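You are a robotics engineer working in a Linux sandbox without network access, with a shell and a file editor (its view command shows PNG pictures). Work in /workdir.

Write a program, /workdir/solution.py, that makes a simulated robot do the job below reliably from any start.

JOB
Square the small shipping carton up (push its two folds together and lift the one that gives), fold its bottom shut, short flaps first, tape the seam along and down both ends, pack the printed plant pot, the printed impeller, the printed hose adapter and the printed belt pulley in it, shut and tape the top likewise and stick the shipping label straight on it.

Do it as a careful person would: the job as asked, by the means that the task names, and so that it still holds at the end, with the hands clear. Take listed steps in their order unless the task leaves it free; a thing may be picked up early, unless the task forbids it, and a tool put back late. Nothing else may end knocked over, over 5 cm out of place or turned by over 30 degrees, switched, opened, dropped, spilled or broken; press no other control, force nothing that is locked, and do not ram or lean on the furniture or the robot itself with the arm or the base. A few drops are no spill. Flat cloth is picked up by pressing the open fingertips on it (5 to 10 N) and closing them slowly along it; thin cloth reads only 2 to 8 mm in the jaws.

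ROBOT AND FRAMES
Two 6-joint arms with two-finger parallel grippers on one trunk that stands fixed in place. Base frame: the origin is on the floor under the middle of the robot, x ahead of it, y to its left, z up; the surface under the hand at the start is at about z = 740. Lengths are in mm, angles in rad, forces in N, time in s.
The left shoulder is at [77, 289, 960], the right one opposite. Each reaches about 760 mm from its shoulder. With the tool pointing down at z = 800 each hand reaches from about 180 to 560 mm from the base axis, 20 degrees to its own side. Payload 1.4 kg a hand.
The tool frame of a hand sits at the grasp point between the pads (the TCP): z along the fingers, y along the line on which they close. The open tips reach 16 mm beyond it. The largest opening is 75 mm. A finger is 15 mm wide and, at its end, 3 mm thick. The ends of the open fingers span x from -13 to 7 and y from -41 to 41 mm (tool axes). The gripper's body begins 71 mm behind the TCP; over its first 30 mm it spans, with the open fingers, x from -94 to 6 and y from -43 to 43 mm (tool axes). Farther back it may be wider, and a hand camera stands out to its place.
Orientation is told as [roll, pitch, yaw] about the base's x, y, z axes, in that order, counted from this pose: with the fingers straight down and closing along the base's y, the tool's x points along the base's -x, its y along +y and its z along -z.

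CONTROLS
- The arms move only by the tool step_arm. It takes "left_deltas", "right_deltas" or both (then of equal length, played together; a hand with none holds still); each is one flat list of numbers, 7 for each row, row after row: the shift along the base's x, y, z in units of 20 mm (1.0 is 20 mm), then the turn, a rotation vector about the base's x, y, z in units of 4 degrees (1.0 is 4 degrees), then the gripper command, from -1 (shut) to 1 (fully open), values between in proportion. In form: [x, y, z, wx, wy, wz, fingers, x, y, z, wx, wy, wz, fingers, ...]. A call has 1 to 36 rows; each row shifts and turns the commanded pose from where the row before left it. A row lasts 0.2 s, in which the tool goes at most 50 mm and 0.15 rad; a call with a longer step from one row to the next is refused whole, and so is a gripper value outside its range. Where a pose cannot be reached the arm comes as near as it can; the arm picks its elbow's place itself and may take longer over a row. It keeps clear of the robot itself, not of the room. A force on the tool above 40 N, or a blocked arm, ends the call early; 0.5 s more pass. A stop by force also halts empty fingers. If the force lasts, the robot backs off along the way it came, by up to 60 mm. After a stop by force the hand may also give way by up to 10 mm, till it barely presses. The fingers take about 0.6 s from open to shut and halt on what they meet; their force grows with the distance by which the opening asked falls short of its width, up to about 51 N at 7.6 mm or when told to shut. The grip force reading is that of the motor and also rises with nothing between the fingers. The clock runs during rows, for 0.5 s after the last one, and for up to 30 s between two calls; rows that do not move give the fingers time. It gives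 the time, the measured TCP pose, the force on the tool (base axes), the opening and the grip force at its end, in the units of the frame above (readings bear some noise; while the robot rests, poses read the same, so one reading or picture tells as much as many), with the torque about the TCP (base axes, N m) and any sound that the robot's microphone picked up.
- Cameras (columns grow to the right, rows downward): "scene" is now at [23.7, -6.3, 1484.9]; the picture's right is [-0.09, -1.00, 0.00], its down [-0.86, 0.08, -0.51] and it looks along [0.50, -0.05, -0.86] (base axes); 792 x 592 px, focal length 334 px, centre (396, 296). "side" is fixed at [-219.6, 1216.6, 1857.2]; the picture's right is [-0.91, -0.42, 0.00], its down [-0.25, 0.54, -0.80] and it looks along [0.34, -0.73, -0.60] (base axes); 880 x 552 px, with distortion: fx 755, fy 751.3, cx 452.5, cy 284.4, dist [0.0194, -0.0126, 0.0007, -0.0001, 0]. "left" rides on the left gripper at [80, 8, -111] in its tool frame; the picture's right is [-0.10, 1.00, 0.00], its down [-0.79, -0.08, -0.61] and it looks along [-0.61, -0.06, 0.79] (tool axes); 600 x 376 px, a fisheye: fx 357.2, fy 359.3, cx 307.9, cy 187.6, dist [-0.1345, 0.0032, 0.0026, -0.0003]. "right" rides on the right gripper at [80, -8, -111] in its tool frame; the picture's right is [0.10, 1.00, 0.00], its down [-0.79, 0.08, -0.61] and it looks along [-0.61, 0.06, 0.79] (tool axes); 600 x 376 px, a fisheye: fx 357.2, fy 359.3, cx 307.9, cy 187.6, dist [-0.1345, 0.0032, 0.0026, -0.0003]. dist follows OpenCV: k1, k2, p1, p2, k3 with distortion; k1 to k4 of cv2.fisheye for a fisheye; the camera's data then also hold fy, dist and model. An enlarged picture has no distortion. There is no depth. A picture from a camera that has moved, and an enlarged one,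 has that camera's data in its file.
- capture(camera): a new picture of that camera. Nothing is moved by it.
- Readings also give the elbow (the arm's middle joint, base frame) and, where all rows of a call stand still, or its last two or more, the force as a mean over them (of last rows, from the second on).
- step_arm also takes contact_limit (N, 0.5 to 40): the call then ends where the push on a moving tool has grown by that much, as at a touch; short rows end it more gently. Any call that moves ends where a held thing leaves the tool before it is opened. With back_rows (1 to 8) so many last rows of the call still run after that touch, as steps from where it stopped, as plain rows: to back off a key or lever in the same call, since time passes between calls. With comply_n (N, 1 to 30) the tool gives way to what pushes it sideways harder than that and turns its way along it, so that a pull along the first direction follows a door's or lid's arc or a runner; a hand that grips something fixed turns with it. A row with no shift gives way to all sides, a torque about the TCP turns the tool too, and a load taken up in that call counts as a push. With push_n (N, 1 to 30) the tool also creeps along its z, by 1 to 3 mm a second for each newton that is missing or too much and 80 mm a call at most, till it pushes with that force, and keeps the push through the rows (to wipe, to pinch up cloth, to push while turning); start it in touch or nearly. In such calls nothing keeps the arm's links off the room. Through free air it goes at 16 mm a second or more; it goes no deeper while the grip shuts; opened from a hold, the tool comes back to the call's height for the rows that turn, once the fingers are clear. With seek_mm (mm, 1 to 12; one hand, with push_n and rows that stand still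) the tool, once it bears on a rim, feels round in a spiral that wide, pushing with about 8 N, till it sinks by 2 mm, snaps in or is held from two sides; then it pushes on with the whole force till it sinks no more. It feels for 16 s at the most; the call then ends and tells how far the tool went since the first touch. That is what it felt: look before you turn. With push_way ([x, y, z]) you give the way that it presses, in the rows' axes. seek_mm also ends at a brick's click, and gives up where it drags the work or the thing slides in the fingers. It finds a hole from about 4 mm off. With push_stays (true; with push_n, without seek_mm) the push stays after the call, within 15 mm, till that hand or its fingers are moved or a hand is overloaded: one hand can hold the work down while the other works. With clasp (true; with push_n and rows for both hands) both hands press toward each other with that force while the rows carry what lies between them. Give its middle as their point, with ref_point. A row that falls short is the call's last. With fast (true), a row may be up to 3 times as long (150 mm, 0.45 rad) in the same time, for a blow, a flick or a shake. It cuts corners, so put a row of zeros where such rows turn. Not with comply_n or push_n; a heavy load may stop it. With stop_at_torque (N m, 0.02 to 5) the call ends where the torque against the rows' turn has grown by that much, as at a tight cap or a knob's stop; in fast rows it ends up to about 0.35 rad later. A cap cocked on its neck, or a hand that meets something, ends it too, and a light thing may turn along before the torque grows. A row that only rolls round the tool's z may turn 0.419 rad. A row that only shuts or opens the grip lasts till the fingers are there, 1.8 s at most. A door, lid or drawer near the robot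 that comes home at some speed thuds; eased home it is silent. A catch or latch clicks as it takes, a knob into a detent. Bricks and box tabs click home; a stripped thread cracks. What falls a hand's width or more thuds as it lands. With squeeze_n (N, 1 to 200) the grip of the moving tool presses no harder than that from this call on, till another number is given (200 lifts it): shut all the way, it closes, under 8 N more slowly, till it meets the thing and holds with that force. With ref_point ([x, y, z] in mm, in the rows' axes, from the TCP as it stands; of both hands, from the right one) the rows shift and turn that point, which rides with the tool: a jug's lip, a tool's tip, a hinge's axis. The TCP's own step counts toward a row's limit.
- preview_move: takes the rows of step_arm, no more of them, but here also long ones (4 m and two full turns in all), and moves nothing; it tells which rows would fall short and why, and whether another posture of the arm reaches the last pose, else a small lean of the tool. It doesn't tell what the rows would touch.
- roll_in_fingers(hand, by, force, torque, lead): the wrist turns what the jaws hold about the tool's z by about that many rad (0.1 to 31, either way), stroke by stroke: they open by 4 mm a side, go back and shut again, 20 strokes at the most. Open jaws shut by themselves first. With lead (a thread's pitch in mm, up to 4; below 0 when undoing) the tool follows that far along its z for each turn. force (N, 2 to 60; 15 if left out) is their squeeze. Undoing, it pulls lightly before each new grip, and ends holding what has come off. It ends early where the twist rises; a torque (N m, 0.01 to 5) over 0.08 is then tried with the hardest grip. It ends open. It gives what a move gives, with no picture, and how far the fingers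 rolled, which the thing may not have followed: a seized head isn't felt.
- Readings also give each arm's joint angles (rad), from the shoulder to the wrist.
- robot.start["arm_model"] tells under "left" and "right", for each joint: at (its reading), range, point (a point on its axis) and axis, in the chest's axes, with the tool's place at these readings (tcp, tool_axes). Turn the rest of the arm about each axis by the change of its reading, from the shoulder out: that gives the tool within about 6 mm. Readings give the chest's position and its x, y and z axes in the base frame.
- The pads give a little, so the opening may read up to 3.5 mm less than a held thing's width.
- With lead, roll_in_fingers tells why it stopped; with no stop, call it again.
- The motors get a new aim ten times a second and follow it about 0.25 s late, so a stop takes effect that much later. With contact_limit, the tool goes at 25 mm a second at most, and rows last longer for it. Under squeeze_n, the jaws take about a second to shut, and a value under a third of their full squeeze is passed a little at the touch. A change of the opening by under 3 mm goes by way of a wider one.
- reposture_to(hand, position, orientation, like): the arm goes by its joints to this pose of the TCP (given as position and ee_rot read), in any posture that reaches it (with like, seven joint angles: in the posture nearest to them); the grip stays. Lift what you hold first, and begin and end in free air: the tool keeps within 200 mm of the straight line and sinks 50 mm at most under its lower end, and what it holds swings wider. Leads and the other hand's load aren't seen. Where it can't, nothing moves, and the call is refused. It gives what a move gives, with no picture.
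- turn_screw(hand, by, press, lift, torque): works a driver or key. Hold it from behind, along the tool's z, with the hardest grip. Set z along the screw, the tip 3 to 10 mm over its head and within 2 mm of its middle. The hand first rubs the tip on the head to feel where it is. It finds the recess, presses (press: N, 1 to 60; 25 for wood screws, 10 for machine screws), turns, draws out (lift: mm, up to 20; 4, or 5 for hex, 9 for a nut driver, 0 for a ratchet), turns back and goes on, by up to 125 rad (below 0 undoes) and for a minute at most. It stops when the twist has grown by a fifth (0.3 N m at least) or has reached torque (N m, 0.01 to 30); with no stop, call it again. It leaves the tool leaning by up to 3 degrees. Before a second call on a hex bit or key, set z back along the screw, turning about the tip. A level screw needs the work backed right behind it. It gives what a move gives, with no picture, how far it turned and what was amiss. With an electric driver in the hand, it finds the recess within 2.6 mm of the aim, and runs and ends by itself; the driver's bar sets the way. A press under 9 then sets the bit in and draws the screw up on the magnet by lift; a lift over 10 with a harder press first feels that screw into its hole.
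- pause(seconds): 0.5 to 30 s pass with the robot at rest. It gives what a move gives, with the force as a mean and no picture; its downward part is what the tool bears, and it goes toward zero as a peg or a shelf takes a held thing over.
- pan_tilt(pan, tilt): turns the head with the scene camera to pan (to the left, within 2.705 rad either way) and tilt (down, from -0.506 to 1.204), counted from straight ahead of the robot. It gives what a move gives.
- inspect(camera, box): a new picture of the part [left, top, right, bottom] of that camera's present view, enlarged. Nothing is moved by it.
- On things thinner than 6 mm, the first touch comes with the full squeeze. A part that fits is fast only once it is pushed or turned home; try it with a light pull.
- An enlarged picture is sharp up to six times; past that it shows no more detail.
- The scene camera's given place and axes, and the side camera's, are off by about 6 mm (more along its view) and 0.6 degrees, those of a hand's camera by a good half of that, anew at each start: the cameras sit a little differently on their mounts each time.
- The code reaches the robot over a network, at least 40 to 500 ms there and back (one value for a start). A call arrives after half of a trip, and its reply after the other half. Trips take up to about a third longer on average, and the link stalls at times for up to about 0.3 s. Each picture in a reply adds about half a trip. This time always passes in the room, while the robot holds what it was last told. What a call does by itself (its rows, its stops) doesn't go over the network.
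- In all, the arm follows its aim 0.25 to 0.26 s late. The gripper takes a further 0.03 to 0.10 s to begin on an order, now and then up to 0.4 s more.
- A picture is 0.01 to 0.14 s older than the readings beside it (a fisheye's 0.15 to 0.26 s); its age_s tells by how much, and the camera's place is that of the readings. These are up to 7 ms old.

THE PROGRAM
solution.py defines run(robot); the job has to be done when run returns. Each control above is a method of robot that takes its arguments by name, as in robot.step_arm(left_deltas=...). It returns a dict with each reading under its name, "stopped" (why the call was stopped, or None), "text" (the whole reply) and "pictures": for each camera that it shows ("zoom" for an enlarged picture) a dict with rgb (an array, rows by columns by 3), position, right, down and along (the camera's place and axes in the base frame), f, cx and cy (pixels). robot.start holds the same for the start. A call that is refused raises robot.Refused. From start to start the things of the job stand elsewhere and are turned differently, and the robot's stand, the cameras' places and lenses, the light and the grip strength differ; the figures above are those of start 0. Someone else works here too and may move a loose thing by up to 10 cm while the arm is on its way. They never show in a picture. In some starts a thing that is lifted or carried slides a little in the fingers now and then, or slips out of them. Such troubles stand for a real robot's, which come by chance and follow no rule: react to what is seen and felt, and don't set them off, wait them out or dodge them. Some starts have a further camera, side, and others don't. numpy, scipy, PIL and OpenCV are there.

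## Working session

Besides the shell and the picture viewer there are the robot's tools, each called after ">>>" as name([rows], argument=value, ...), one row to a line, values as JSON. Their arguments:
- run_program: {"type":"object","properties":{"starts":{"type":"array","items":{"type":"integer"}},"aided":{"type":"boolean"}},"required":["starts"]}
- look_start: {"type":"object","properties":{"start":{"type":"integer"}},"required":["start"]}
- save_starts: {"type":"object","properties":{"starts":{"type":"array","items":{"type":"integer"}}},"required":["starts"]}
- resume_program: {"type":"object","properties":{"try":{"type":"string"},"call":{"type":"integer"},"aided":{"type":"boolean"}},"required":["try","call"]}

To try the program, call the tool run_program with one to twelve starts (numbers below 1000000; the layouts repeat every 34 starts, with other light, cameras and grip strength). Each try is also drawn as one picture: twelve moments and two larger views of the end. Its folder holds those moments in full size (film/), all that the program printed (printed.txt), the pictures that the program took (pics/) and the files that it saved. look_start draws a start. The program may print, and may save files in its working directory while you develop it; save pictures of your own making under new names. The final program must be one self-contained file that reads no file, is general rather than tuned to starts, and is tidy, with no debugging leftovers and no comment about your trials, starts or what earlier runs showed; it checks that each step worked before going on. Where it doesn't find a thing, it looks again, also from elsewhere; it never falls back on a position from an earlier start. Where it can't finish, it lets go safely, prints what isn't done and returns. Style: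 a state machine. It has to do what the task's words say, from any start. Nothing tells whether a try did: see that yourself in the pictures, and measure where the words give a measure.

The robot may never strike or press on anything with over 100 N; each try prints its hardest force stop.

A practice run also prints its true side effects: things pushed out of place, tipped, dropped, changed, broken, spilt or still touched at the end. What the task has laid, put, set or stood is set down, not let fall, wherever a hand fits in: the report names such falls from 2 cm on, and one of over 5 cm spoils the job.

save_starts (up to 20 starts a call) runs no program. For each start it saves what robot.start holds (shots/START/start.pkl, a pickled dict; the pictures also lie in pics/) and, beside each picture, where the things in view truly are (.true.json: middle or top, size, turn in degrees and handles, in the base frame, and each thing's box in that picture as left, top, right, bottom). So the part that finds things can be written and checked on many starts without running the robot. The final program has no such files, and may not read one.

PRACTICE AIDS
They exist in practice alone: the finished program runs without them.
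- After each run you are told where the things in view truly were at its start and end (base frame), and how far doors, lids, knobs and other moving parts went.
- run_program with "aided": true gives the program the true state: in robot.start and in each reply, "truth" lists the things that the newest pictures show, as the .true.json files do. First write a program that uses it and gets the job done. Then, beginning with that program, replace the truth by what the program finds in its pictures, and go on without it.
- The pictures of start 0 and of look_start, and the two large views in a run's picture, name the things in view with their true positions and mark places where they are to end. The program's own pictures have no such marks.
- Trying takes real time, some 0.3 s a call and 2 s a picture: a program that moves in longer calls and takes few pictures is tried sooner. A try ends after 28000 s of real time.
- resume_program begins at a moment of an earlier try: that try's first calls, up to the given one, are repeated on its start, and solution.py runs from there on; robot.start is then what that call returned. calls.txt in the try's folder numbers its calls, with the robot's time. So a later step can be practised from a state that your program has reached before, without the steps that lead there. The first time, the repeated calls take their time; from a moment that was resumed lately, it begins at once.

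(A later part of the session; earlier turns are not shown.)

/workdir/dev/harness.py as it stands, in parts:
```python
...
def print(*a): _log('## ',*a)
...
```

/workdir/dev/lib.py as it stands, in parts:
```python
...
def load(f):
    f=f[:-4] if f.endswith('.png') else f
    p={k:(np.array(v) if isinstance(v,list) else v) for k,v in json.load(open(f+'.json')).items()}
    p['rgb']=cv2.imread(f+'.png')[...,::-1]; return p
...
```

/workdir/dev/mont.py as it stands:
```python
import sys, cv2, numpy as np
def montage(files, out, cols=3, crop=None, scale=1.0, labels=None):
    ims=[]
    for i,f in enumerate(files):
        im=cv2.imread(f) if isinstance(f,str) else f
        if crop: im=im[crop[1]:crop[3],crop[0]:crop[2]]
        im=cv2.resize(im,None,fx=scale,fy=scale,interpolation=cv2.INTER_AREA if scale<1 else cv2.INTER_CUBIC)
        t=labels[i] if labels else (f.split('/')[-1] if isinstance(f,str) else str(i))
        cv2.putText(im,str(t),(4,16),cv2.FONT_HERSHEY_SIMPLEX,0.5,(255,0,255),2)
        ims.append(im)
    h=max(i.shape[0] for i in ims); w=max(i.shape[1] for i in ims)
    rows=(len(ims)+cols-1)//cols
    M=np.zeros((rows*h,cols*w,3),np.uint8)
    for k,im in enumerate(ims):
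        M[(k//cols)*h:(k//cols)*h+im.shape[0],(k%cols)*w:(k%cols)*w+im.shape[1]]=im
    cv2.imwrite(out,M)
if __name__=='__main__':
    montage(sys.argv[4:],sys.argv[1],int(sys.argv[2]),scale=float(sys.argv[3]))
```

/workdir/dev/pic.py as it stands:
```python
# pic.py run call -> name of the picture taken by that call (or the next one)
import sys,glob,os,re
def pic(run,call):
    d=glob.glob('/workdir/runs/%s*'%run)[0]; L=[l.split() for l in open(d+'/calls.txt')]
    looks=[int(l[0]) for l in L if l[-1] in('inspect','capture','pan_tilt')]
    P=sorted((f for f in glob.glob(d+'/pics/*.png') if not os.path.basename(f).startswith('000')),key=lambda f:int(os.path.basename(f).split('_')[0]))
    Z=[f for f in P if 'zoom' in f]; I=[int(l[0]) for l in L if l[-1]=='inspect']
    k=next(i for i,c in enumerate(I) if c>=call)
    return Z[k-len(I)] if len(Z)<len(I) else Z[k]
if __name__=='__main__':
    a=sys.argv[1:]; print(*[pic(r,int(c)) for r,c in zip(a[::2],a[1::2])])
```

View /workdir/view/a.png

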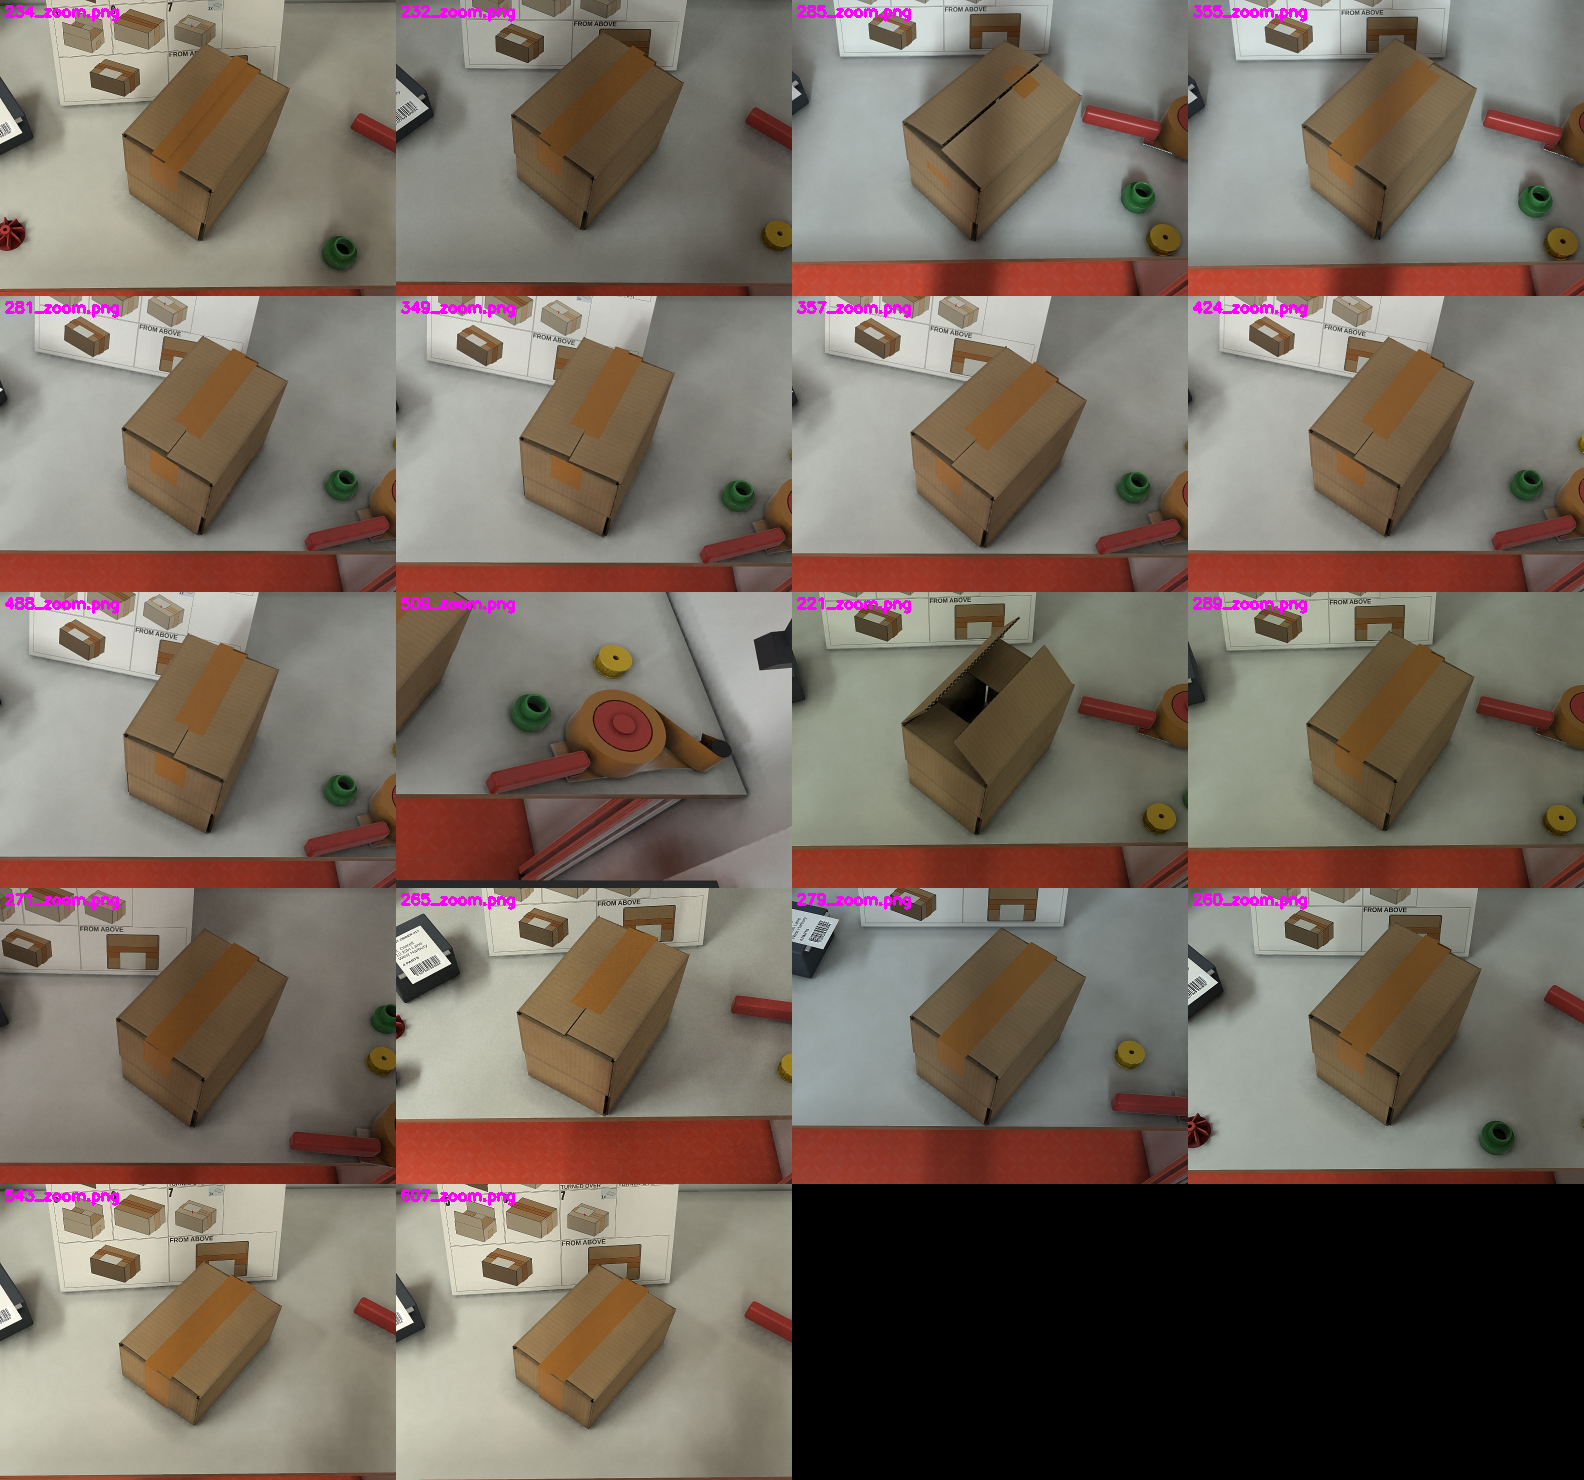

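```bash
cd /workdir; grep -n -B1 -A14 "^GUN_HALF\|^ROLLER" src/10_things.py | head -50; grep -n -A28 "^def refine_grip" src/20_vision.py; ./lg 109 start16 | sed -n '/== tape call 187/,/== refold/p' | grep -v "reach_rou\|lay_gun" | cut -c1-150; ls runs/109_start16/pics | head -5; ./mk refold_long_flaps '_zooms(job,job.scene.carton.at(20,0,200),260,209,228)'
```

```text
53-# The tape gun lies on its side, x towards its roller; its own frame has z = 0 in the middle of the tape's width.
54:GUN_HALF = 29.0
55-GUN_ROLL = drum(33, 11, 51, -23, 26)
56-GUN_HANDLE = corners((-149, -26, -16), (-25, -8, 13))
57-GUN_ROLLER = drum(140, -49, 11, -24, 24)
58:ROLLER = vec(142, -51, 0)
59-GUN_TAPE = np.vstack([drum(142, -51, 12, -23, 24), drum(66, 20, 8, -23, 24)])
60-GUN_SPHERES = np.vstack([beads((-138, -17, 0), (-30, -17, 0), 18, 6), np.c_[ring(33, 11, 0, 24, 6), np.full(6, 34)],
61-                         [(100, -22, 0, 28), (140, -47, -14, 16), (140, -47, 14, 16)]])
62-
63-
64-def gun_boxes(spot):
65-    return [Box(spot, (-153, -30, 0), (-20, -4, 48)), Box(spot, (-22, -47, 0), (90, 63, 60)),
66-            Box(spot, (90, -63, 0), (154, -5, 58))]
67-
68-
69-# The feeder's x points to the label's free end.
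70-FEEDER = corners((-59, -60, 0), (59, 60, 75))
71-LABEL_LENGTH, LABEL_WIDTH, LABEL_HEIGHT, LABEL_AHEAD = 114.0, 76.0, 75.0, 26.0
72-LABEL = corners((-LABEL_LENGTH / 2, -LABEL_WIDTH / 2, 0), (LABEL_LENGTH / 2, LABEL_WIDTH / 2, 0))
211:def refine_grip(view, tool, grip):
212-    """The grip on the gun that puts its roll and its tape where they show, with the roller at the height that it should have."""
213-    roller = tool.position + tool.axes @ grip.axes.T @ (ROLLER - grip.position)
214-
215-    def model(v):
216-        turn = tool.axes @ (rot(Y, v[2]) @ rot(Z, v[3]) @ grip.axes).T
217-        return [[roller + (v[0], v[1], 0) + (body - ROLLER) @ turn.T for body in (GUN_ROLL, GUN_TAPE)]]
218-
219-    view.seen[:] = 1
220-    match = Match(view, model, view.evidence(view.colour("orange", "red"), view.colour("black", "slate", "brown", "pink")))
221-    x, y, lean, pitch = match.best([(x, y, 0, 0) for x in (-20, 0, 20) for y in (-15, 0, 15)], (6, 6, 3, 3))
222-    if match.quality((x, y, lean, pitch)) < .8:
223-        return grip
224-    turned = rot(Y, .7 * lean) @ grip.axes
225-    return Aim(ROLLER - turned @ tool.axes.T @ (roller + (x, y, 0) - tool.position), turned)
226-
227-
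228-def part_match(view, part, mask):
229-    """A part's model: its place, and optionally how high it seems to stand."""
230-    drums = [drum(0, 0, *d) for d in part.drums]
231-    return Match(view, lambda v: [[body + (v[0], v[1], TABLE + sum(v[2:])) for body in drums]], view.evidence(mask, view.colour("black")))
232-
233-
234-def find_part(view, part, bench):
235-    mask = view.colour(part.colour) & (view.silhouette([work_top(bench)]) > 0)
236-    match = part_match(view, part, mask)
237-    width = int(28 * view.focal[0] / (view.position[2] - TABLE)) | 1
238-    found = []
239-    for middle in view.blobs(cv2.blur(mask.astype(np.float32), (width, width)) > .6, TABLE + part_size(part)[1] / 2, 20)[:6]:
== tape call 187
   > fit_carton #188 443,-79,137 [] q0.96 | C 387,-135,866 y-43.0 t90 in 439,-79,911 bb=90 bt=1 bw=92 fb=90 ft=3 lb=99 lt=0 lw=87 rb=104
   > find_gun #189 350,-373,-76 | None
   > find_gun #190 351,-376,-76 | None
   > refine_gun #193 352,-368,-78 from 351,-376,-76 | 351,-372,769 y-76.0 t0
   > refine_gun #201 352,-371,-78 from 352,-368,-78 | 354,-374,769 y-77.0 t0
#204 380s take_gun:318 fin |r 326,-337,752 e-1,-3,0 F-3,-1,2 w21.8
#205 383s take_gun:323 tak |r 327,-340,826 e-1,-3,-1 F-5,0,-6 w21.8
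#206 390s tape:690 tra |r 633,-231,1084 e0,0,4 F-4,0,-5 w21.8
   > refine_grip #208 lean [0.  0.6 0. ] roller [ 2.4 13.4 -0. ]
#209 394s tape:695 tap |r 614,-233,1034 e3,-3,2 F5,-1,-2 w21.8
#210 398s tape:697 pre |l 388,-32,920 e1,5,-2 F-1,2,21 w59.8 |r 593,-215,1031 e-18,8,5 F8,-6,-9 w21.8
#211 399s tape:697 pre |l 388,-32,920 e1,5,-2 F-1,3,20 w59.8 |r 584,-212,1041 e-5,1,2 F9,-7,-5 w21.8
   ! heard: rip
#212 401s tape:697 pre |l 386,-30,920 e-1,7,-2 F-2,3,20 w59.8 |r 579,-210,1073 e-6,-2,-4 F2,-6,-9 w21.8
   ! heard: rip
#213 404s tape:698 tap |l 385,-30,917 e-1,8,-5 F2,1,20 w59.8 |r 585,-215,1087 e2,-2,6 F-11,2,-6 w21.8
#214 407s tape:699 tap |r 563,-195,1124 e1,-3,3 F5,-1,-4 w21.8
   ! heard: rip
#215 411s tape:704 pre |r 563,-198,1106 e-4,-8,-7 F2,0,8 w21.8
#216 412s tape:704 pre |r 563,-198,1105 e-2,-5,-1 F-1,-1,7 w21.8
   ! heard: rip, rip
#217 415s tape:704 pre |r 524,-160,1110 e14,-13,2 F4,-2,9 w21.8
#218 419s tape:708 tap |l 358,-9,986 e1,0,-4 F-2,3,-4 w59.5
#219 422s tape:709 tra |l 393,299,1220 e-1,-1,0 F0,-2,-3 w59.5
   ! heard: rip, rip, rip
#220 427s tape:710 pre |r 427,-69,1125 e8,-9,8 F3,0,8 w21.8
   ! heard: rip
#221 428s tape:710 pre |r 424,-68,1125 e3,-9,0 F2,0,3 w21.8
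   ! heard: rip
#222 433s tape:710 pre |r 339,9,1111 e0,-12,3 F0,3,10 w21.8
#223 437s tape:710 pre |r 276,69,1071 e-1,-16,-2 F1,-1,9 w21.8
#224 443s tape:712 tap |r 216,129,1005 e-1,-3,6 F0,0,-2 w21.8
#225 447s tape:715 tra |l 414,-2,957 e-1,2,1 F-2,1,-1 w0.0
#226 449s tape:716 tou |l 413,-23,922 e1,0,8 F-7,2,0 w0.0
   ! heard: snap, rip
#227 452s tape:717 tap |l 413,-21,919 e0,2,-3 F6,-4,15 w0.0 |r 225,118,1003 e-3,-6,6 F-5,6,-4 w21.8
#228 454s tape:718 pre |r 230,113,995 e-1,-15,-1 F-5,4,-4 w21.8
#229 455s tape:718 pre |r 235,107,994 e-2,-15,-1 F-6,6,-4 w21.8
   ! heard: rip
#230 457s tape:718 pre |r 244,99,974 e-1,-9,12 F-8,3,3 w21.8
#231 460s tape:720 tap |r 239,107,977 e1,-6,4 F1,-2,-5 w21.8
#232 463s tape:721 tap |l 415,2,960 e0,0,-5 F-3,1,-3 w0.0
#233 466s tape:722 tra |l 393,298,1220 e-1,-2,0 F-1,-3,3 w0.0
   ! heard: snap
#234 471s tape:723 tap |r 267,81,1140 e0,-2,5 F0,-5,-10 w21.8
#242 491s tape:725 tra |r 394,-305,1218 e0,-5,-2 F-2,0,-7 w55.9
== refold_long_flaps call 242
000_left.json
000_left.png
000_right.json
000_right.png
000_scene.json
10:41:50
```

>>> resume_program(try="109_start16", call=187, aided=true)

```text
start 16: the program ran to its end; ended at 428 s after 42 calls; force stops 0; side effects: order gun is still touched; picture: runs/112_start16/film.png
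truly, at the start (base frame, mm): small shipping carton middle [515.0, 75.0, 742.0], turned -101.0 degrees; printed plant pot middle [428.0, 347.0, 764.0], turned -81.0 degrees; small shipping carton inside top [472.0, 84.0, 818.0], turned -101.0 degrees; printed impeller middle [437.0, 246.0, 753.0], turned 29.0 degrees; printed hose adapter middle [360.0, -237.0, 759.0], turned -86.0 degrees; printed belt pulley middle [372.0, -363.0, 751.0], turned -109.0 degrees; shipping label middle [573.0, 331.0, 815.0], turned -36.0 degrees; small shipping carton back bottom flap middle [400.0, -55.0, 751.0], turned to 0.0 degrees (shut 90.0, open 0.0); small shipping carton right bottom flap middle [397.0, -91.0, 744.0], turned to -0.0 degrees (shut 90.0, open 0.0); cooling duct middle [405.0, 532.0, 750.0], turned -90.0 degrees; steel thumb nut middle [400.0, 650.0, 749.0], turned -90.0 degrees; small shipping carton back wall middle [487.0, -72.0, 751.0], turned to 178.0 degrees (shut 90.0, open 0.0); silicone heater cover middle [490.0, 520.0, 751.0], turned -90.0 degrees; small shipping carton front bottom flap middle [428.0, 92.0, 742.0], turned to 0.0 degrees (shut 90.0, open 0.0); small shipping carton left bottom flap middle [438.0, 126.0, 748.0], turned to 0.0 degrees (shut 90.0, open 0.0); small shipping carton back top flap middle [574.0, -89.0, 751.0], turned to 0.0 degrees (shut 90.0, open 0.0)
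truly, at the end (base frame, mm): small shipping carton middle [386.0, -135.0, 866.0], turned -43.0 degrees; printed plant pot middle [428.0, 347.0, 764.0], turned -81.0 degrees; small shipping carton inside top [439.0, -79.0, 911.0], turned -43.0 degrees; printed impeller middle [366.0, 308.0, 753.0], turned 129.0 degrees; printed hose adapter middle [415.0, -328.0, 759.0], turned -135.0 degrees; printed belt pulley middle [500.0, -466.0, 751.0], turned -105.0 degrees; shipping label middle [573.0, 331.0, 815.0], turned -36.0 degrees; red tape gun middle [443.0, -93.0, 1077.0], turned -37.0 degrees; small shipping carton front bottom flap middle [412.0, -107.0, 917.0], turned to 90.6 degrees (shut 90.0, open 0.0); small shipping carton back bottom flap middle [470.0, -55.0, 917.0], turned to 90.6 degrees (shut 90.0, open 0.0); small shipping carton left bottom flap middle [386.0, -32.0, 907.0], turned to 99.9 degrees (shut 90.0, open 0.0); small shipping carton right bottom flap middle [497.0, -131.0, 904.0], turned to 104.1 degrees (shut 90.0, open 0.0); small shipping carton back wall middle [496.0, -27.0, 866.0], turned to 92.6 degrees (shut 90.0, open 0.0); small shipping carton left wall middle [360.0, -5.0, 866.0], turned to 87.4 degrees (shut 90.0, open 0.0); small shipping carton right wall middle [523.0, -158.0, 866.0], turned to 87.4 degrees (shut 90.0, open 0.0); small shipping carton front top flap middle [388.0, -134.0, 778.0], turned to 3.0 degrees (shut 90.0, open 0.0)
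truly, parts that move: small shipping carton back bottom flap turns from 90 (shut) to 0 (open) degrees: 0 at the start, -1.2 to 90.7 on the way, 90.6 at the end; small shipping carton right bottom flap turns from 90 (shut) to 0 (open) degrees: -0 at the start, -0 to 172 on the way, 104.1 at the end; small shipping carton back wall turns from 90 (shut) to 0 (open) degrees: 178 at the start, 45 to 178 on the way, 92.6 at the end; small shipping carton front bottom flap turns from 90 (shut) to 0 (open) degrees: 0 at the start, -0.1 to 90.6 on the way, 90.6 at the end; small shipping carton left bottom flap turns from 90 (shut) to 0 (open) degrees: 0 at the start, 0 to 165.3 on the way, 99.9 at the end; small shipping carton back top flap turns from 90 (shut) to 0 (open) degrees: 0 at the start, 0 to 6.5 on the way, 1.9 at the end; small shipping carton left wall turns from 90 (shut) to 0 (open) degrees: 2 at the start, 2 to 135 on the way, 87.4 at the end; small shipping carton left top flap turns from 90 (shut) to 0 (open) degrees: 0 at the start, 0 to 0.4 on the way, 0.3 at the end
```

```bash
cd /workdir; ./mk refold_long_flaps '_zooms(job,job.scene.carton.at(20,0,220),300,209,243)'
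```

```text
10:48:56
```

>>> resume_program(try="109_start16", call=187, aided=true)

```text
start 16: the program ran to its end; ended at 456 s after 58 calls; force stops 0; side effects: order box back bottom is still touched; order gun is still touched; picture: runs/113_start16/film.png
truly, at the start (base frame, mm): small shipping carton middle [515.0, 75.0, 742.0], turned -101.0 degrees; printed plant pot middle [428.0, 347.0, 764.0], turned -81.0 degrees; small shipping carton inside top [472.0, 84.0, 818.0], turned -101.0 degrees; printed impeller middle [437.0, 246.0, 753.0], turned 29.0 degrees; printed hose adapter middle [360.0, -237.0, 759.0], turned -86.0 degrees; printed belt pulley middle [372.0, -363.0, 751.0], turned -109.0 degrees; shipping label middle [573.0, 331.0, 815.0], turned -36.0 degrees; small shipping carton back bottom flap middle [400.0, -55.0, 751.0], turned to 0.0 degrees (shut 90.0, open 0.0); small shipping carton right bottom flap middle [397.0, -91.0, 744.0], turned to -0.0 degrees (shut 90.0, open 0.0); cooling duct middle [405.0, 532.0, 750.0], turned -90.0 degrees; steel thumb nut middle [400.0, 650.0, 749.0], turned -90.0 degrees; small shipping carton back wall middle [487.0, -72.0, 751.0], turned to 178.0 degrees (shut 90.0, open 0.0); silicone heater cover middle [490.0, 520.0, 751.0], turned -90.0 degrees; small shipping carton front bottom flap middle [428.0, 92.0, 742.0], turned to 0.0 degrees (shut 90.0, open 0.0); small shipping carton left bottom flap middle [438.0, 126.0, 748.0], turned to 0.0 degrees (shut 90.0, open 0.0); small shipping carton back top flap middle [574.0, -89.0, 751.0], turned to 0.0 degrees (shut 90.0, open 0.0)
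truly, at the end (base frame, mm): small shipping carton middle [389.0, -135.0, 866.0], turned -43.0 degrees; printed plant pot middle [428.0, 347.0, 764.0], turned -81.0 degrees; small shipping carton inside top [441.0, -79.0, 911.0], turned -43.0 degrees; printed impeller middle [366.0, 308.0, 753.0], turned 129.0 degrees; printed hose adapter middle [415.0, -328.0, 759.0], turned -135.0 degrees; printed belt pulley middle [500.0, -466.0, 751.0], turned -105.0 degrees; shipping label middle [573.0, 331.0, 815.0], turned -36.0 degrees; small shipping carton left bottom flap middle [387.0, -32.0, 907.0], turned to 99.9 degrees (shut 90.0, open 0.0); small shipping carton back bottom flap middle [472.0, -55.0, 917.0], turned to 90.5 degrees (shut 90.0, open 0.0); red tape gun middle [257.0, 78.0, 996.0], turned -43.0 degrees; small shipping carton left wall middle [361.0, -5.0, 866.0], turned to 87.4 degrees (shut 90.0, open 0.0); small shipping carton front bottom flap middle [415.0, -107.0, 917.0], turned to 90.6 degrees (shut 90.0, open 0.0); small shipping carton back wall middle [498.0, -26.0, 866.0], turned to 92.6 degrees (shut 90.0, open 0.0); small shipping carton right bottom flap middle [499.0, -130.0, 904.0], turned to 104.1 degrees (shut 90.0, open 0.0); small shipping carton left top flap middle [361.0, -5.0, 781.0], turned to 0.3 degrees (shut 90.0, open 0.0); small shipping carton back top flap middle [497.0, -27.0, 778.0], turned to 1.3 degrees (shut 90.0, open 0.0)
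truly, parts that move: small shipping carton back bottom flap turns from 90 (shut) to 0 (open) degrees: 0 at the start, 0 to 90.7 on the way, 90.5 at the end; small shipping carton right bottom flap turns from 90 (shut) to 0 (open) degrees: -0 at the start, -0 to 104.2 on the way, 104.1 at the end; small shipping carton back wall turns from 90 (shut) to 0 (open) degrees: 178 at the start, 92.5 to 178 on the way, 92.6 at the end; small shipping carton front bottom flap turns from 90 (shut) to 0 (open) degrees: 0 at the start, 0 to 90.6 on the way, 90.6 at the end; small shipping carton left bottom flap turns from 90 (shut) to 0 (open) degrees: 0 at the start, 0 to 99.9 on the way, 99.9 at the end; small shipping carton back top flap turns from 90 (shut) to 0 (open) degrees: 0 at the start, 0 to 1.9 on the way, 1.3 at the end; small shipping carton left wall turns from 90 (shut) to 0 (open) degrees: 87.5 at the start, 87.4 to 87.5 on the way, 87.4 at the end; small shipping carton left top flap turns from 90 (shut) to 0 (open) degrees: 0.3 at the start, 0.3 to 0.3 on the way, 0.3 at the end
```

```bash
cd /workdir; ./lf 113 | cut -c1-150 | sed -n '/refine_grip/,$p'; ls runs/113_start16/z_*; python3 dev/mont.py view/a.png 3 0.6 $(ls runs/113_start16/z_*.png | tail -9)
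```

```text
   > refine_grip #208 lean [0.  0.9 0. ] roller [ 0.5 14.4  0. ]
#209 393s tape:698 m |r 615,-235,1033 e1,-3,1 F4,-2,-1
   > zoom #210 C 387,-135,866 y-43.0 t90
#211 397s tape:700 m |l 388,-31,919 e1,6,-3 F-2,2,20 w59.8 |r 594,-218,1030 e-21,8,5 F-1,-4,-5
   > zoom #212 C 387,-135,866 y-43.0 t90
#213 399s tape:700 m |l 388,-31,919 e1,6,-3 F-2,2,20 w59.8 |r 584,-214,1042 e-5,0,2 F9,-5,-9
   > zoom #214 C 387,-135,866 y-43.0 t90
#215 401s tape:700 m |l 387,-31,920 e0,7,-2 F-3,3,20 w59.8 |r 581,-212,1075 e-5,-2,-3 F0,-4,-8
   > zoom #216 C 386,-134,867 y-43.0 t90
#217 405s tape:701 m |l 385,-29,918 e-1,8,-4 F2,-1,19 w59.8 |r 586,-217,1087 e2,-3,6 F-6,1,-6
   > zoom #218 C 386,-135,866 y-43.0 t90
#219 408s tape:702 m |r 565,-197,1125 e2,-3,4 F3,0,-1
   > zoom #220 C 386,-135,866 y-43.0 t90
#221 411s tape:707 m |r 566,-199,1107 e-2,-7,-6 F-3,0,4
   > zoom #222 C 386,-135,866 y-43.0 t90
#223 413s tape:707 m |r 566,-199,1106 e-1,-6,0 F2,-1,9
   > zoom #224 C 386,-135,866 y-43.0 t90
#225 416s tape:707 m |r 526,-160,1112 e16,-13,2 F0,-4,7
   > zoom #226 C 386,-135,866 y-43.0 t90
#227 420s tape:711 m |l 358,-7,986 e1,2,-4 F1,0,-2 w59.5
   > zoom #228 C 386,-135,866 y-43.0 t90
#229 424s tape:712 m |l 394,300,1219 e0,0,-1 F0,0,-2 w59.5
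   > zoom #230 C 386,-135,866 y-43.0 t90
#231 429s tape:713 m |r 428,-66,1127 e8,-4,7 F2,-1,7
   > zoom #232 C 386,-135,866 y-43.0 t90
#233 430s tape:713 m |r 426,-66,1127 e3,-5,0 F-3,-4,1
   > zoom #234 C 386,-135,866 y-43.0 t90
#235 435s tape:713 m |r 341,13,1112 e1,-8,2 F2,0,7
   > zoom #236 C 386,-135,866 y-43.0 t90
#237 439s tape:713 m |r 278,73,1071 e2,-13,-3 F1,-2,7
   > zoom #238 C 386,-135,866 y-43.0 t90
#239 446s tape:715 m |r 218,133,1005 e1,2,5 F0,-2,-1
   > zoom #240 C 387,-134,866 y-43.0 t90
#241 450s tape:718 m |l 415,-1,957 e0,3,1 F-6,4,-2
   > zoom #242 C 387,-134,866 y-43.0 t90
#243 452s tape:719 m |l 414,-22,922 e0,1,8 F0,1,2
   > zoom #244 C 387,-135,866 y-43.0 t90
   ! heard: snap, rip
#245 455s tape:720 m |l 414,-19,918 e1,4,-4 F5,-3,14 |r 227,122,1002 e-1,-3,5 F-4,5,-5
== stopped
runs/113_start16/z_210.png
runs/113_start16/z_212.png
runs/113_start16/z_214.png
runs/113_start16/z_216.png
runs/113_start16/z_218.png
runs/113_start16/z_220.png
runs/113_start16/z_222.png
runs/113_start16/z_224.png
runs/113_start16/z_226.png
runs/113_start16/z_228.png
runs/113_start16/z_230.png
runs/113_start16/z_232.png
runs/113_start16/z_234.png
runs/113_start16/z_236.png
runs/113_start16/z_238.png
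runs/113_start16/z_240.png
runs/113_start16/z_242.png
runs/113_start16/z_244.png
```

View /workdir/view/a.png

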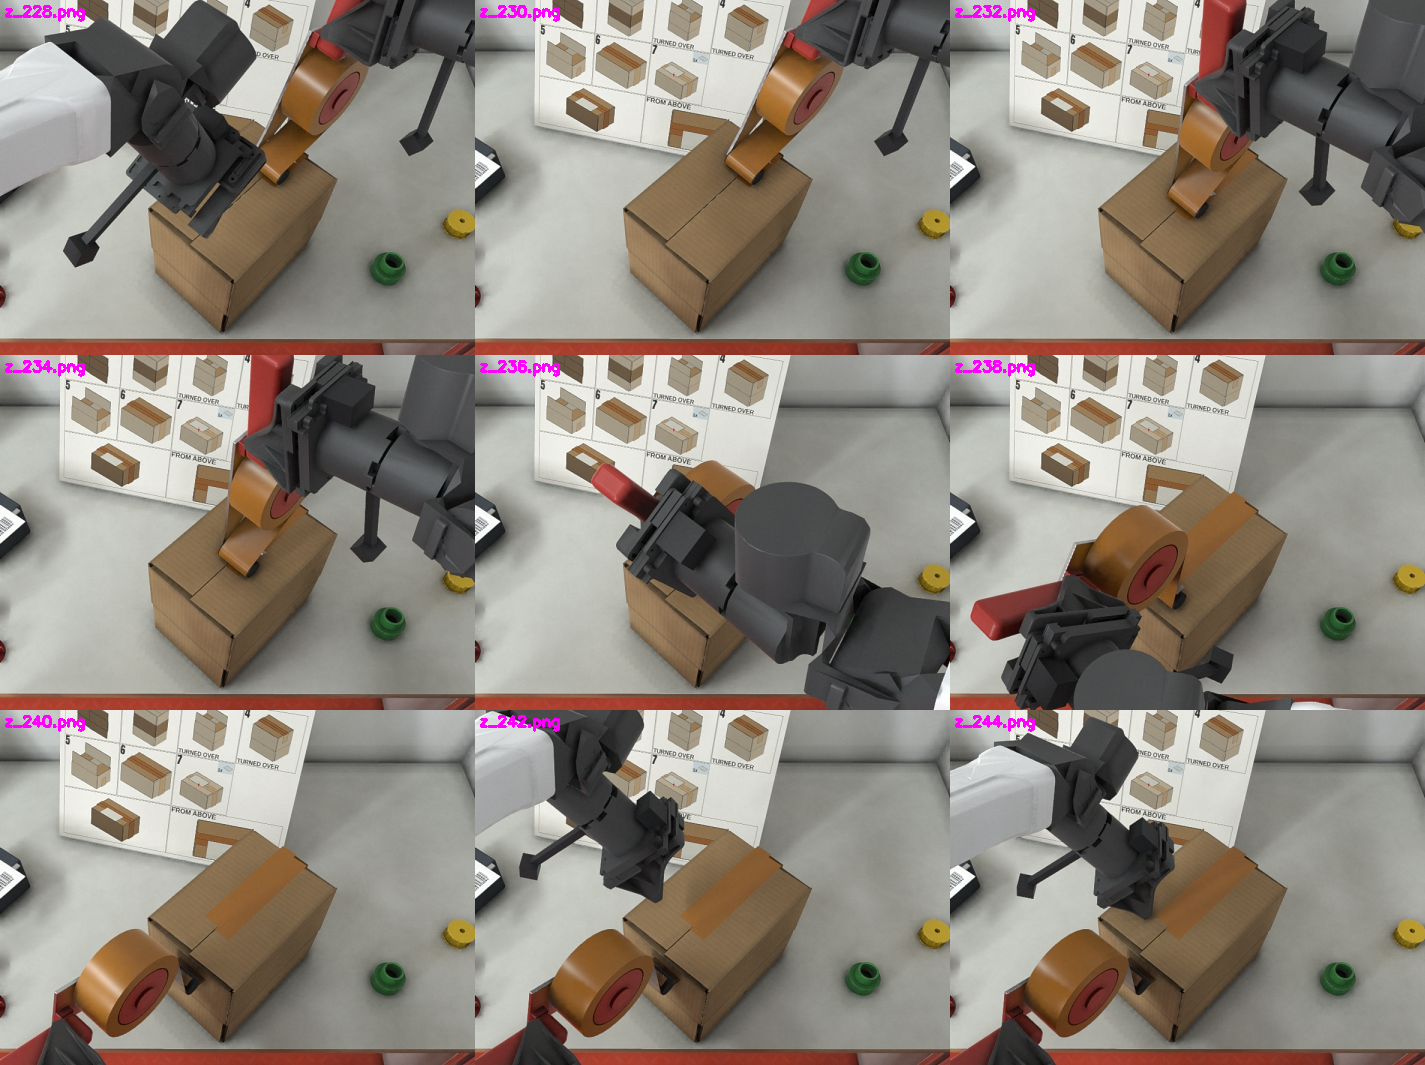

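```bash
cd /workdir; grep zoom runs/113_start16/log.txt | cut -c1-150; python3 - <<'E'
import json,glob
f=sorted(glob.glob('/workdir/shots/*/pics/*scene*.true.json'))[0]
for t in json.load(open(f)):
    if 'gun' in t['name']: print(t)
E
ls runs/113_start16 runs/113_start16/film; python3 dev/mont.py view/a.png 2 1.0 runs/113_start16/z_234.png runs/113_start16/z_238.png
```

```text
   > zoom #210 C 387,-135,866 y-43.0 t90 in 439,-79,911 617,-249,976 y127.0 t92
   > zoom #212 C 387,-135,866 y-43.0 t90 in 439,-79,911 596,-233,975 y132.0 t91
   > zoom #214 C 387,-135,866 y-43.0 t90 in 439,-79,911 588,-231,987 y128.0 t92
   > zoom #216 C 386,-134,867 y-43.0 t90 in 438,-78,912 585,-230,1020 y129.0 t91
   > zoom #218 C 386,-135,866 y-43.0 t90 in 439,-79,911 589,-230,1031 y127.0 t92
   > zoom #220 C 386,-135,866 y-43.0 t90 in 439,-79,911 567,-211,1067 y128.0 t92
   > zoom #222 C 386,-135,866 y-43.0 t90 in 439,-79,911 565,-213,1054 y133.0 t90
   > zoom #224 C 386,-135,866 y-43.0 t90 in 439,-79,911 565,-212,1053 y133.0 t90
   > zoom #226 C 386,-135,866 y-43.0 t90 in 439,-79,911 529,-176,1058 y124.0 t92
   > zoom #228 C 386,-135,866 y-43.0 t90 in 439,-79,911 529,-175,1058 y124.0 t92
   > zoom #230 C 386,-135,866 y-43.0 t90 in 439,-79,911 529,-175,1058 y125.0 t92
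   > zoom #232 C 386,-135,866 y-43.0 t90 in 439,-79,911 442,-95,1077 y-33.0 t92
   > zoom #234 C 386,-135,866 y-43.0 t90 in 439,-79,911 438,-94,1077 y-42.0 t90
   > zoom #236 C 386,-135,866 y-43.0 t90 in 439,-79,911 366,-28,1076 y-45.0 t90
   > zoom #238 C 386,-135,866 y-43.0 t90 in 439,-79,911 309,25,1053 y-46.0 t89
   > zoom #240 C 387,-134,866 y-43.0 t90 in 440,-78,911 251,88,998 y-42.0 t90
   > zoom #242 C 387,-134,866 y-43.0 t90 in 440,-78,911 251,88,998 y-42.0 t90
   > zoom #244 C 387,-135,866 y-43.0 t90 in 440,-79,911 251,88,997 y-42.0 t90
runs/113_start16:
calls.txt
film
film.png
log.txt
pics
printed.txt
snap_187_tape.json
snap_187_tape.pkl
solution.py
z_210.png
z_212.png
z_214.png
z_216.png
z_218.png
z_220.png
z_222.png
z_224.png
z_226.png
z_228.png
z_230.png
z_232.png
z_234.png
z_236.png
z_238.png
z_240.png
z_242.png
z_244.png

runs/113_start16/film:
00_360s.png
01_363s.png
02_363s.png
03_383s.png
04_383s.png
05_405s.png
06_405s.png
07_430s.png
08_430s.png
09_453s.png
10_453s.png
11_456s.pngTraceback (most recent call last):
  File "<stdin>", line 4, in <module>
TypeError: string indices must be integers, not 'str'
```

View /workdir/view/a.png

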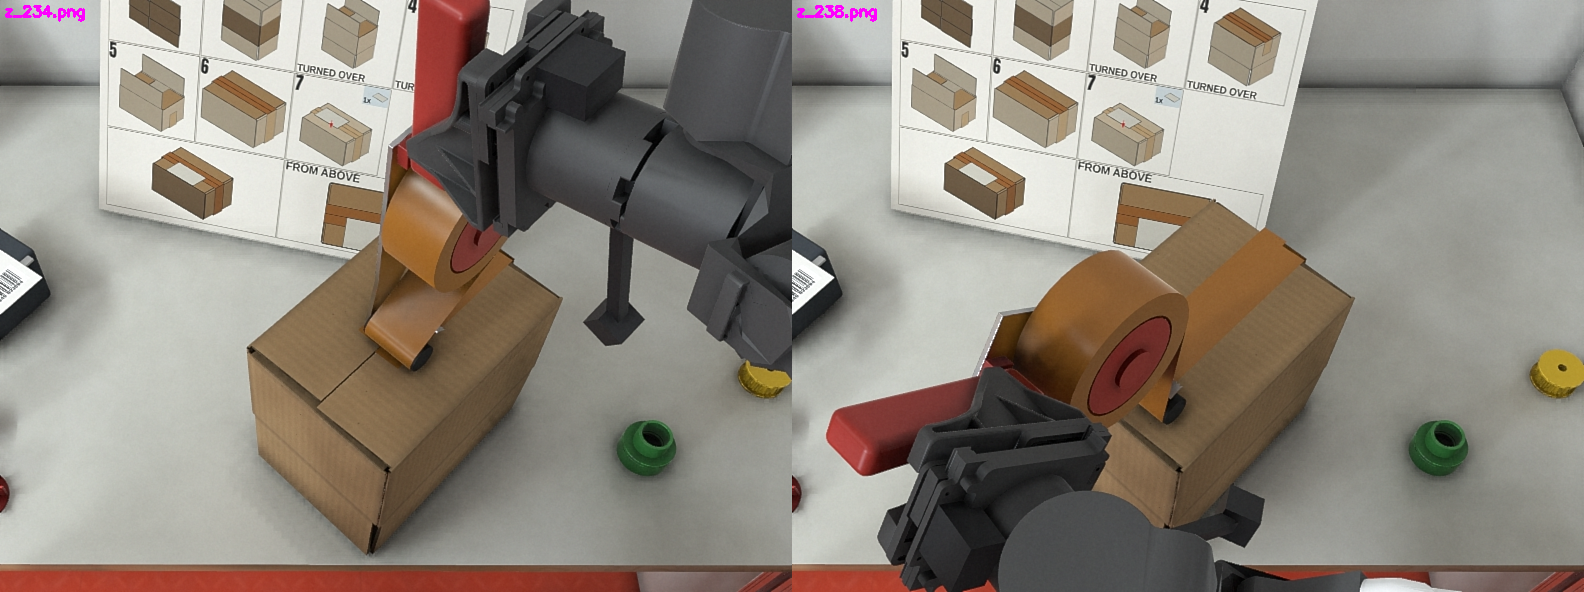

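```bash
cd /workdir; sed -n 1,135p src/20_vision.py; sed -n 353,398p src/20_vision.py
```

```text
# ---------------------------------------------------------------- pictures

# Colours after white balance: hue from, hue to, saturation from, to, brightness from, to (the table's is 1).
COLOURS = {"purple": (245, 295, .3, 1, .08, 2), "red": (345, 12, .42, 1, .12, 2), "green": (95, 160, .3, 1, .08, 2),
           "yellow": (38, 58, .5, 1, .2, 2), "orange": (18, 37, .56, 1, .15, 2), "brown": (18, 44, .2, .56, .12, 1.6),
           "card": (18, 44, .2, 1, .1, 1.8), "pink": (345, 18, .15, .42, .12, 2),
           "black": (0, 360, 0, 1, 0, .22), "slate": (0, 360, 0, .3, 0, .55),
           "grey": (0, 360, 0, .14, .42, 2), "paper": (0, 360, 0, .17, .6, 2),
           "tan": (18, 52, .1, 1, .1, 1.8), "navy": (195, 255, .1, .55, .08, .8)}


class View:
    """A picture with its camera; mount is the camera's small error in place (mm) and turn (degrees), in its own axes."""

    def __init__(self, picture, mount=np.zeros(6), white=None):
        given = np.column_stack([picture[k] for k in ("right", "down", "along")])
        self.position = vec(picture["position"]) + given @ mount[:3]
        self.axes = given @ Rotation.from_rotvec(np.radians(mount[3:])).as_matrix()
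        self.focal = vec(picture["f"], picture.get("fy", picture["f"]))
        self.centre = vec(picture["cx"], picture["cy"]) - .5
        self.rgb = np.asarray(picture["rgb"], np.float32)
        self.size = self.rgb.shape[:2]
        self.white = white
        self.seen = np.ones(self.size, np.uint8)
        self.hsv = None

    def pixels(self, points):
        local = (points - self.position) @ self.axes
        return self.centre + self.focal * local[..., :2] / np.maximum(local[..., 2:], 1)

    def on_level(self, pixels, z):
        slopes = (np.asarray(pixels, float) - self.centre) / self.focal
        rays = slopes @ self.axes[:, :2].T + self.axes[:, 2]
        return self.position + rays * (z - self.position[2]) / rays[..., 2:]

    def sample(self, image, points):
        """The image's values where the points (rows by columns by 3) show; NaN outside of it."""
        at = self.pixels(points).astype(np.float32)
        return cv2.remap(np.asarray(image, np.float32), at[..., 0], at[..., 1], cv2.INTER_LINEAR, borderValue=(np.nan,) * 3)

    def find_white(self):
        """The table's colour: the middle one of the bright, colourless pixels that show the table's level."""
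        grid = np.stack(np.meshgrid(np.arange(200., 750, 8), np.arange(-450., 450, 8), [TABLE]), -1)[:, :, 0]
        colours = self.sample(self.rgb, grid).reshape(-1, 3)
        colours = colours[np.isfinite(colours).all(1)]
        plain = colours[colours.min(1) > .72 * colours.max(1)]
        if len(plain) < 20:
            return np.full(3, 140, np.float32)
        return np.median(plain[plain.sum(1) > .6 * np.percentile(plain.sum(1), 85)], 0)

    def colour(self, *names):
        if self.hsv is None:
            white = self.find_white() if self.white is None else self.white
            self.hsv = cv2.split(cv2.cvtColor(cv2.GaussianBlur(self.rgb, (0, 0), .7) / white, cv2.COLOR_RGB2HSV))
        hue, saturation, value = self.hsv
        mask = np.zeros(self.size, bool)
        for h0, h1, s0, s1, v0, v1 in (COLOURS[name] for name in names):
            mask |= ((hue - h0) % 360 <= (h1 - h0 if h1 > h0 else h1 + 360 - h0)) & (saturation >= s0) & (saturation <= s1) \
                & (value >= v0) & (value <= v1)
        return mask

    def silhouette(self, bodies):
        """The mask of some convex bodies, each given by its points."""
        mask = np.zeros(self.size, np.uint8)
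        for body in bodies:
            hull = cv2.convexHull(np.clip(self.pixels(body) * 16, -1e6, 1e6).astype(np.int32))
            cv2.fillConvexPoly(mask, hull, 1, cv2.LINE_8, 4)
        return mask

    def hide(self, bodies):
        self.seen[self.silhouette(bodies) > 0] = 0

    def hide_spheres(self, spheres, grown=10):
        depths = (spheres[:, :3] - self.position) @ self.axes[:, 2]
        for (u, v), depth, radius in zip(self.pixels(spheres[:, :3]), depths, spheres[:, 3]):
            if depth > 60 and abs(u) + abs(v) < 1e4:
                stretch = math.hypot(1, norm((vec(u, v) - self.centre) / self.focal))
                cv2.circle(self.seen, (int(u), int(v)), int((radius + grown) * stretch * self.focal[0] / depth), 0, -1)

    def evidence(self, mask, neutral=None):
        """+1 where the mask is set, -1 where it is not, and 0 where nothing can be told."""
        votes = np.where(mask, 1, -1).astype(np.float32) * self.seen
        return votes if neutral is None else votes * (mask | ~neutral)

    def blobs(self, mask, z, least_area):
        """The middles of the mask's patches on a level, largest first."""
        _, _, stats, middles = cv2.connectedComponentsWithStats((mask & (self.seen > 0)).astype(np.uint8))
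        found = []
        for area, middle in sorted(zip(stats[1:, 4], map(tuple, middles[1:])), reverse=True)[:30]:
            point = self.on_level(middle, z)
            if area * (norm(point - self.position) / self.focal[0]) ** 2 > least_area:
                found.append(point)
        return found


class Match:
    """Fits a model to a picture. The model gives, for its parameters, a list of convex bodies for each evidence."""

    def __init__(self, view, model, *evidences):
        self.view, self.model, self.evidences = view, model, evidences

    def score(self, values):
        return sum(cv2.mean(evidence, mask)[0] * cv2.countNonZero(mask)
                   for evidence, mask in zip(self.evidences, map(self.view.silhouette, self.model(values))))

    def best(self, guesses, step):
        values = vec(max(guesses, key=self.score))
        for scale in (1, .3):
            simplex = np.vstack([values, values + np.diag(vec(step) * scale)])
            values = minimize(lambda v: -self.score(v), values, method="Nelder-Mead",
                              options=dict(initial_simplex=simplex, xatol=.2, fatol=2, maxfev=70 * len(values))).x
        return values

    def quality(self, values):
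        """The share of the model's visible silhouette that has the right colour; 0 where little of it shows."""
        masks = [self.view.silhouette(bodies) > 0 for bodies in self.model(values)]
        votes = np.concatenate([evidence[mask] for evidence, mask in zip(self.evidences, masks)])
        return float((votes > 0).sum() / max(np.count_nonzero(votes), .35 * len(votes), 1))

    def spill(self, values):
        """The share of a rim round the silhouette that has the model's colour too."""
        mask = self.view.silhouette(self.model(values)[0])
        width = max(3, int(.2 * math.sqrt(mask.sum())))
        rim = cv2.dilate(mask, np.ones((2 * width + 1,) * 2, np.uint8)) > cv2.dilate(mask, np.ones((3, 3), np.uint8))
        return float((self.evidences[0][rim] > 0).mean()) if rim.any() else 1.0


def find_mount(pictures):
    """The head camera's error, from where the edges of the robot's own dark plate show."""
    rim = [(PLATE_FRONT, PLATE_SIDE, PLATE_TOP), (PLATE_FRONT, -PLATE_SIDE, PLATE_TOP),
           (PLATE_BACK, -PLATE_SIDE, PLATE_TOP), (PLATE_BACK, PLATE_SIDE, PLATE_TOP)]
    points = np.vstack([np.linspace(a, b, 34)[1:-1] for a, b in zip(rim, rim[1:] + rim[:1])])
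    outward = np.repeat([X, -Y, -X, Y], 32, 0)
    cameras = [{**picture, "rgb": np.zeros((1, 1, 3))} for picture in pictures]
    mount = np.zeros(6)
class Eyes:
    """The head's camera, corrected by its mount's error, and the hands' cameras."""

    def __init__(self, robot, arms):
        self.robot, self.arms = robot, arms
        self.mount, self.white, self.camera = np.zeros(6), None, None

    def picture(self, pan, tilt):
        self.arms.note(self.robot.pan_tilt(pan=pan, tilt=tilt))
        picture = self.robot.capture(camera="scene")["pictures"]["scene"]
        self.camera = View(picture)
        return picture

    def calibrate(self):
        pictures = [self.picture(0, tilt) for tilt in (1.2, 1.05)]
        self.mount = find_mount(pictures)
        self.white = View(pictures[-1], self.mount).find_white()
        return self.view(pictures[-1])

    def view(self, picture):
        view = View(picture, self.mount, self.white)
        for hand in HANDS:
            view.hide_spheres(self.arms.spheres(hand))
        return view

    def overview(self):
        return self.view(self.robot.capture(camera="scene")["pictures"]["scene"])

    def close_up(self, point, half):
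        """An enlarged picture that reaches so many mm to either side of a point."""
        rows, columns = self.camera.size
        wide = min(half * self.camera.focal[0] / ((point - self.camera.position) @ self.camera.axes[:, 2]), columns / 2)
        reach = vec(wide, wide * rows / columns)
        middle = np.clip(self.camera.pixels(point), reach, vec(columns, rows) - reach)
        box = [int(v) for v in (*(middle - reach), *(middle + reach))]
        return self.view(self.robot.inspect(camera="scene", box=box)["pictures"]["zoom"])

    def from_hand(self, hand):
        self.arms.pause(.5)
        view = View(self.robot.inspect(camera=hand, box=[60, 38, 540, 338])["pictures"]["zoom"])
        colours = view.rgb[::4, ::4].reshape(-1, 3)
        plain = colours[(colours.min(1) > .72 * colours.max(1)) & (colours.max(1) > 70)]
        view.white = np.median(plain, 0) if len(plain) > 200 else self.white
        return view
```

```bash
cd /workdir; F=""; for p in "109_start0 164" "109_start11 158" "109_start15 207" "109_start16 207" "109_start17 216" "109_start2 196" "109_start3 190" "109_start4 210" "109_start8 186"; do set -- $p; c=$(grep -m1 refine_grip runs/$1/log.txt | sed 's/.*#\([0-9]*\).*/\1/'); F="$F $(python3 dev/pic.py $1 $c)"; done; echo $F; python3 dev/mont.py view/a.png 3 0.6 $F
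```

```text
/workdir/runs/109_start0/pics/196_zoom.png /workdir/runs/109_start11/pics/193_zoom.png /workdir/runs/109_start15/pics/244_zoom.png /workdir/runs/109_start16/pics/242_zoom.png /workdir/runs/109_start17/pics/252_zoom.png /workdir/runs/109_start2/pics/234_zoom.png /workdir/runs/109_start3/pics/227_zoom.png /workdir/runs/109_start4/pics/242_zoom.png /workdir/runs/109_start8/pics/222_zoom.png
```

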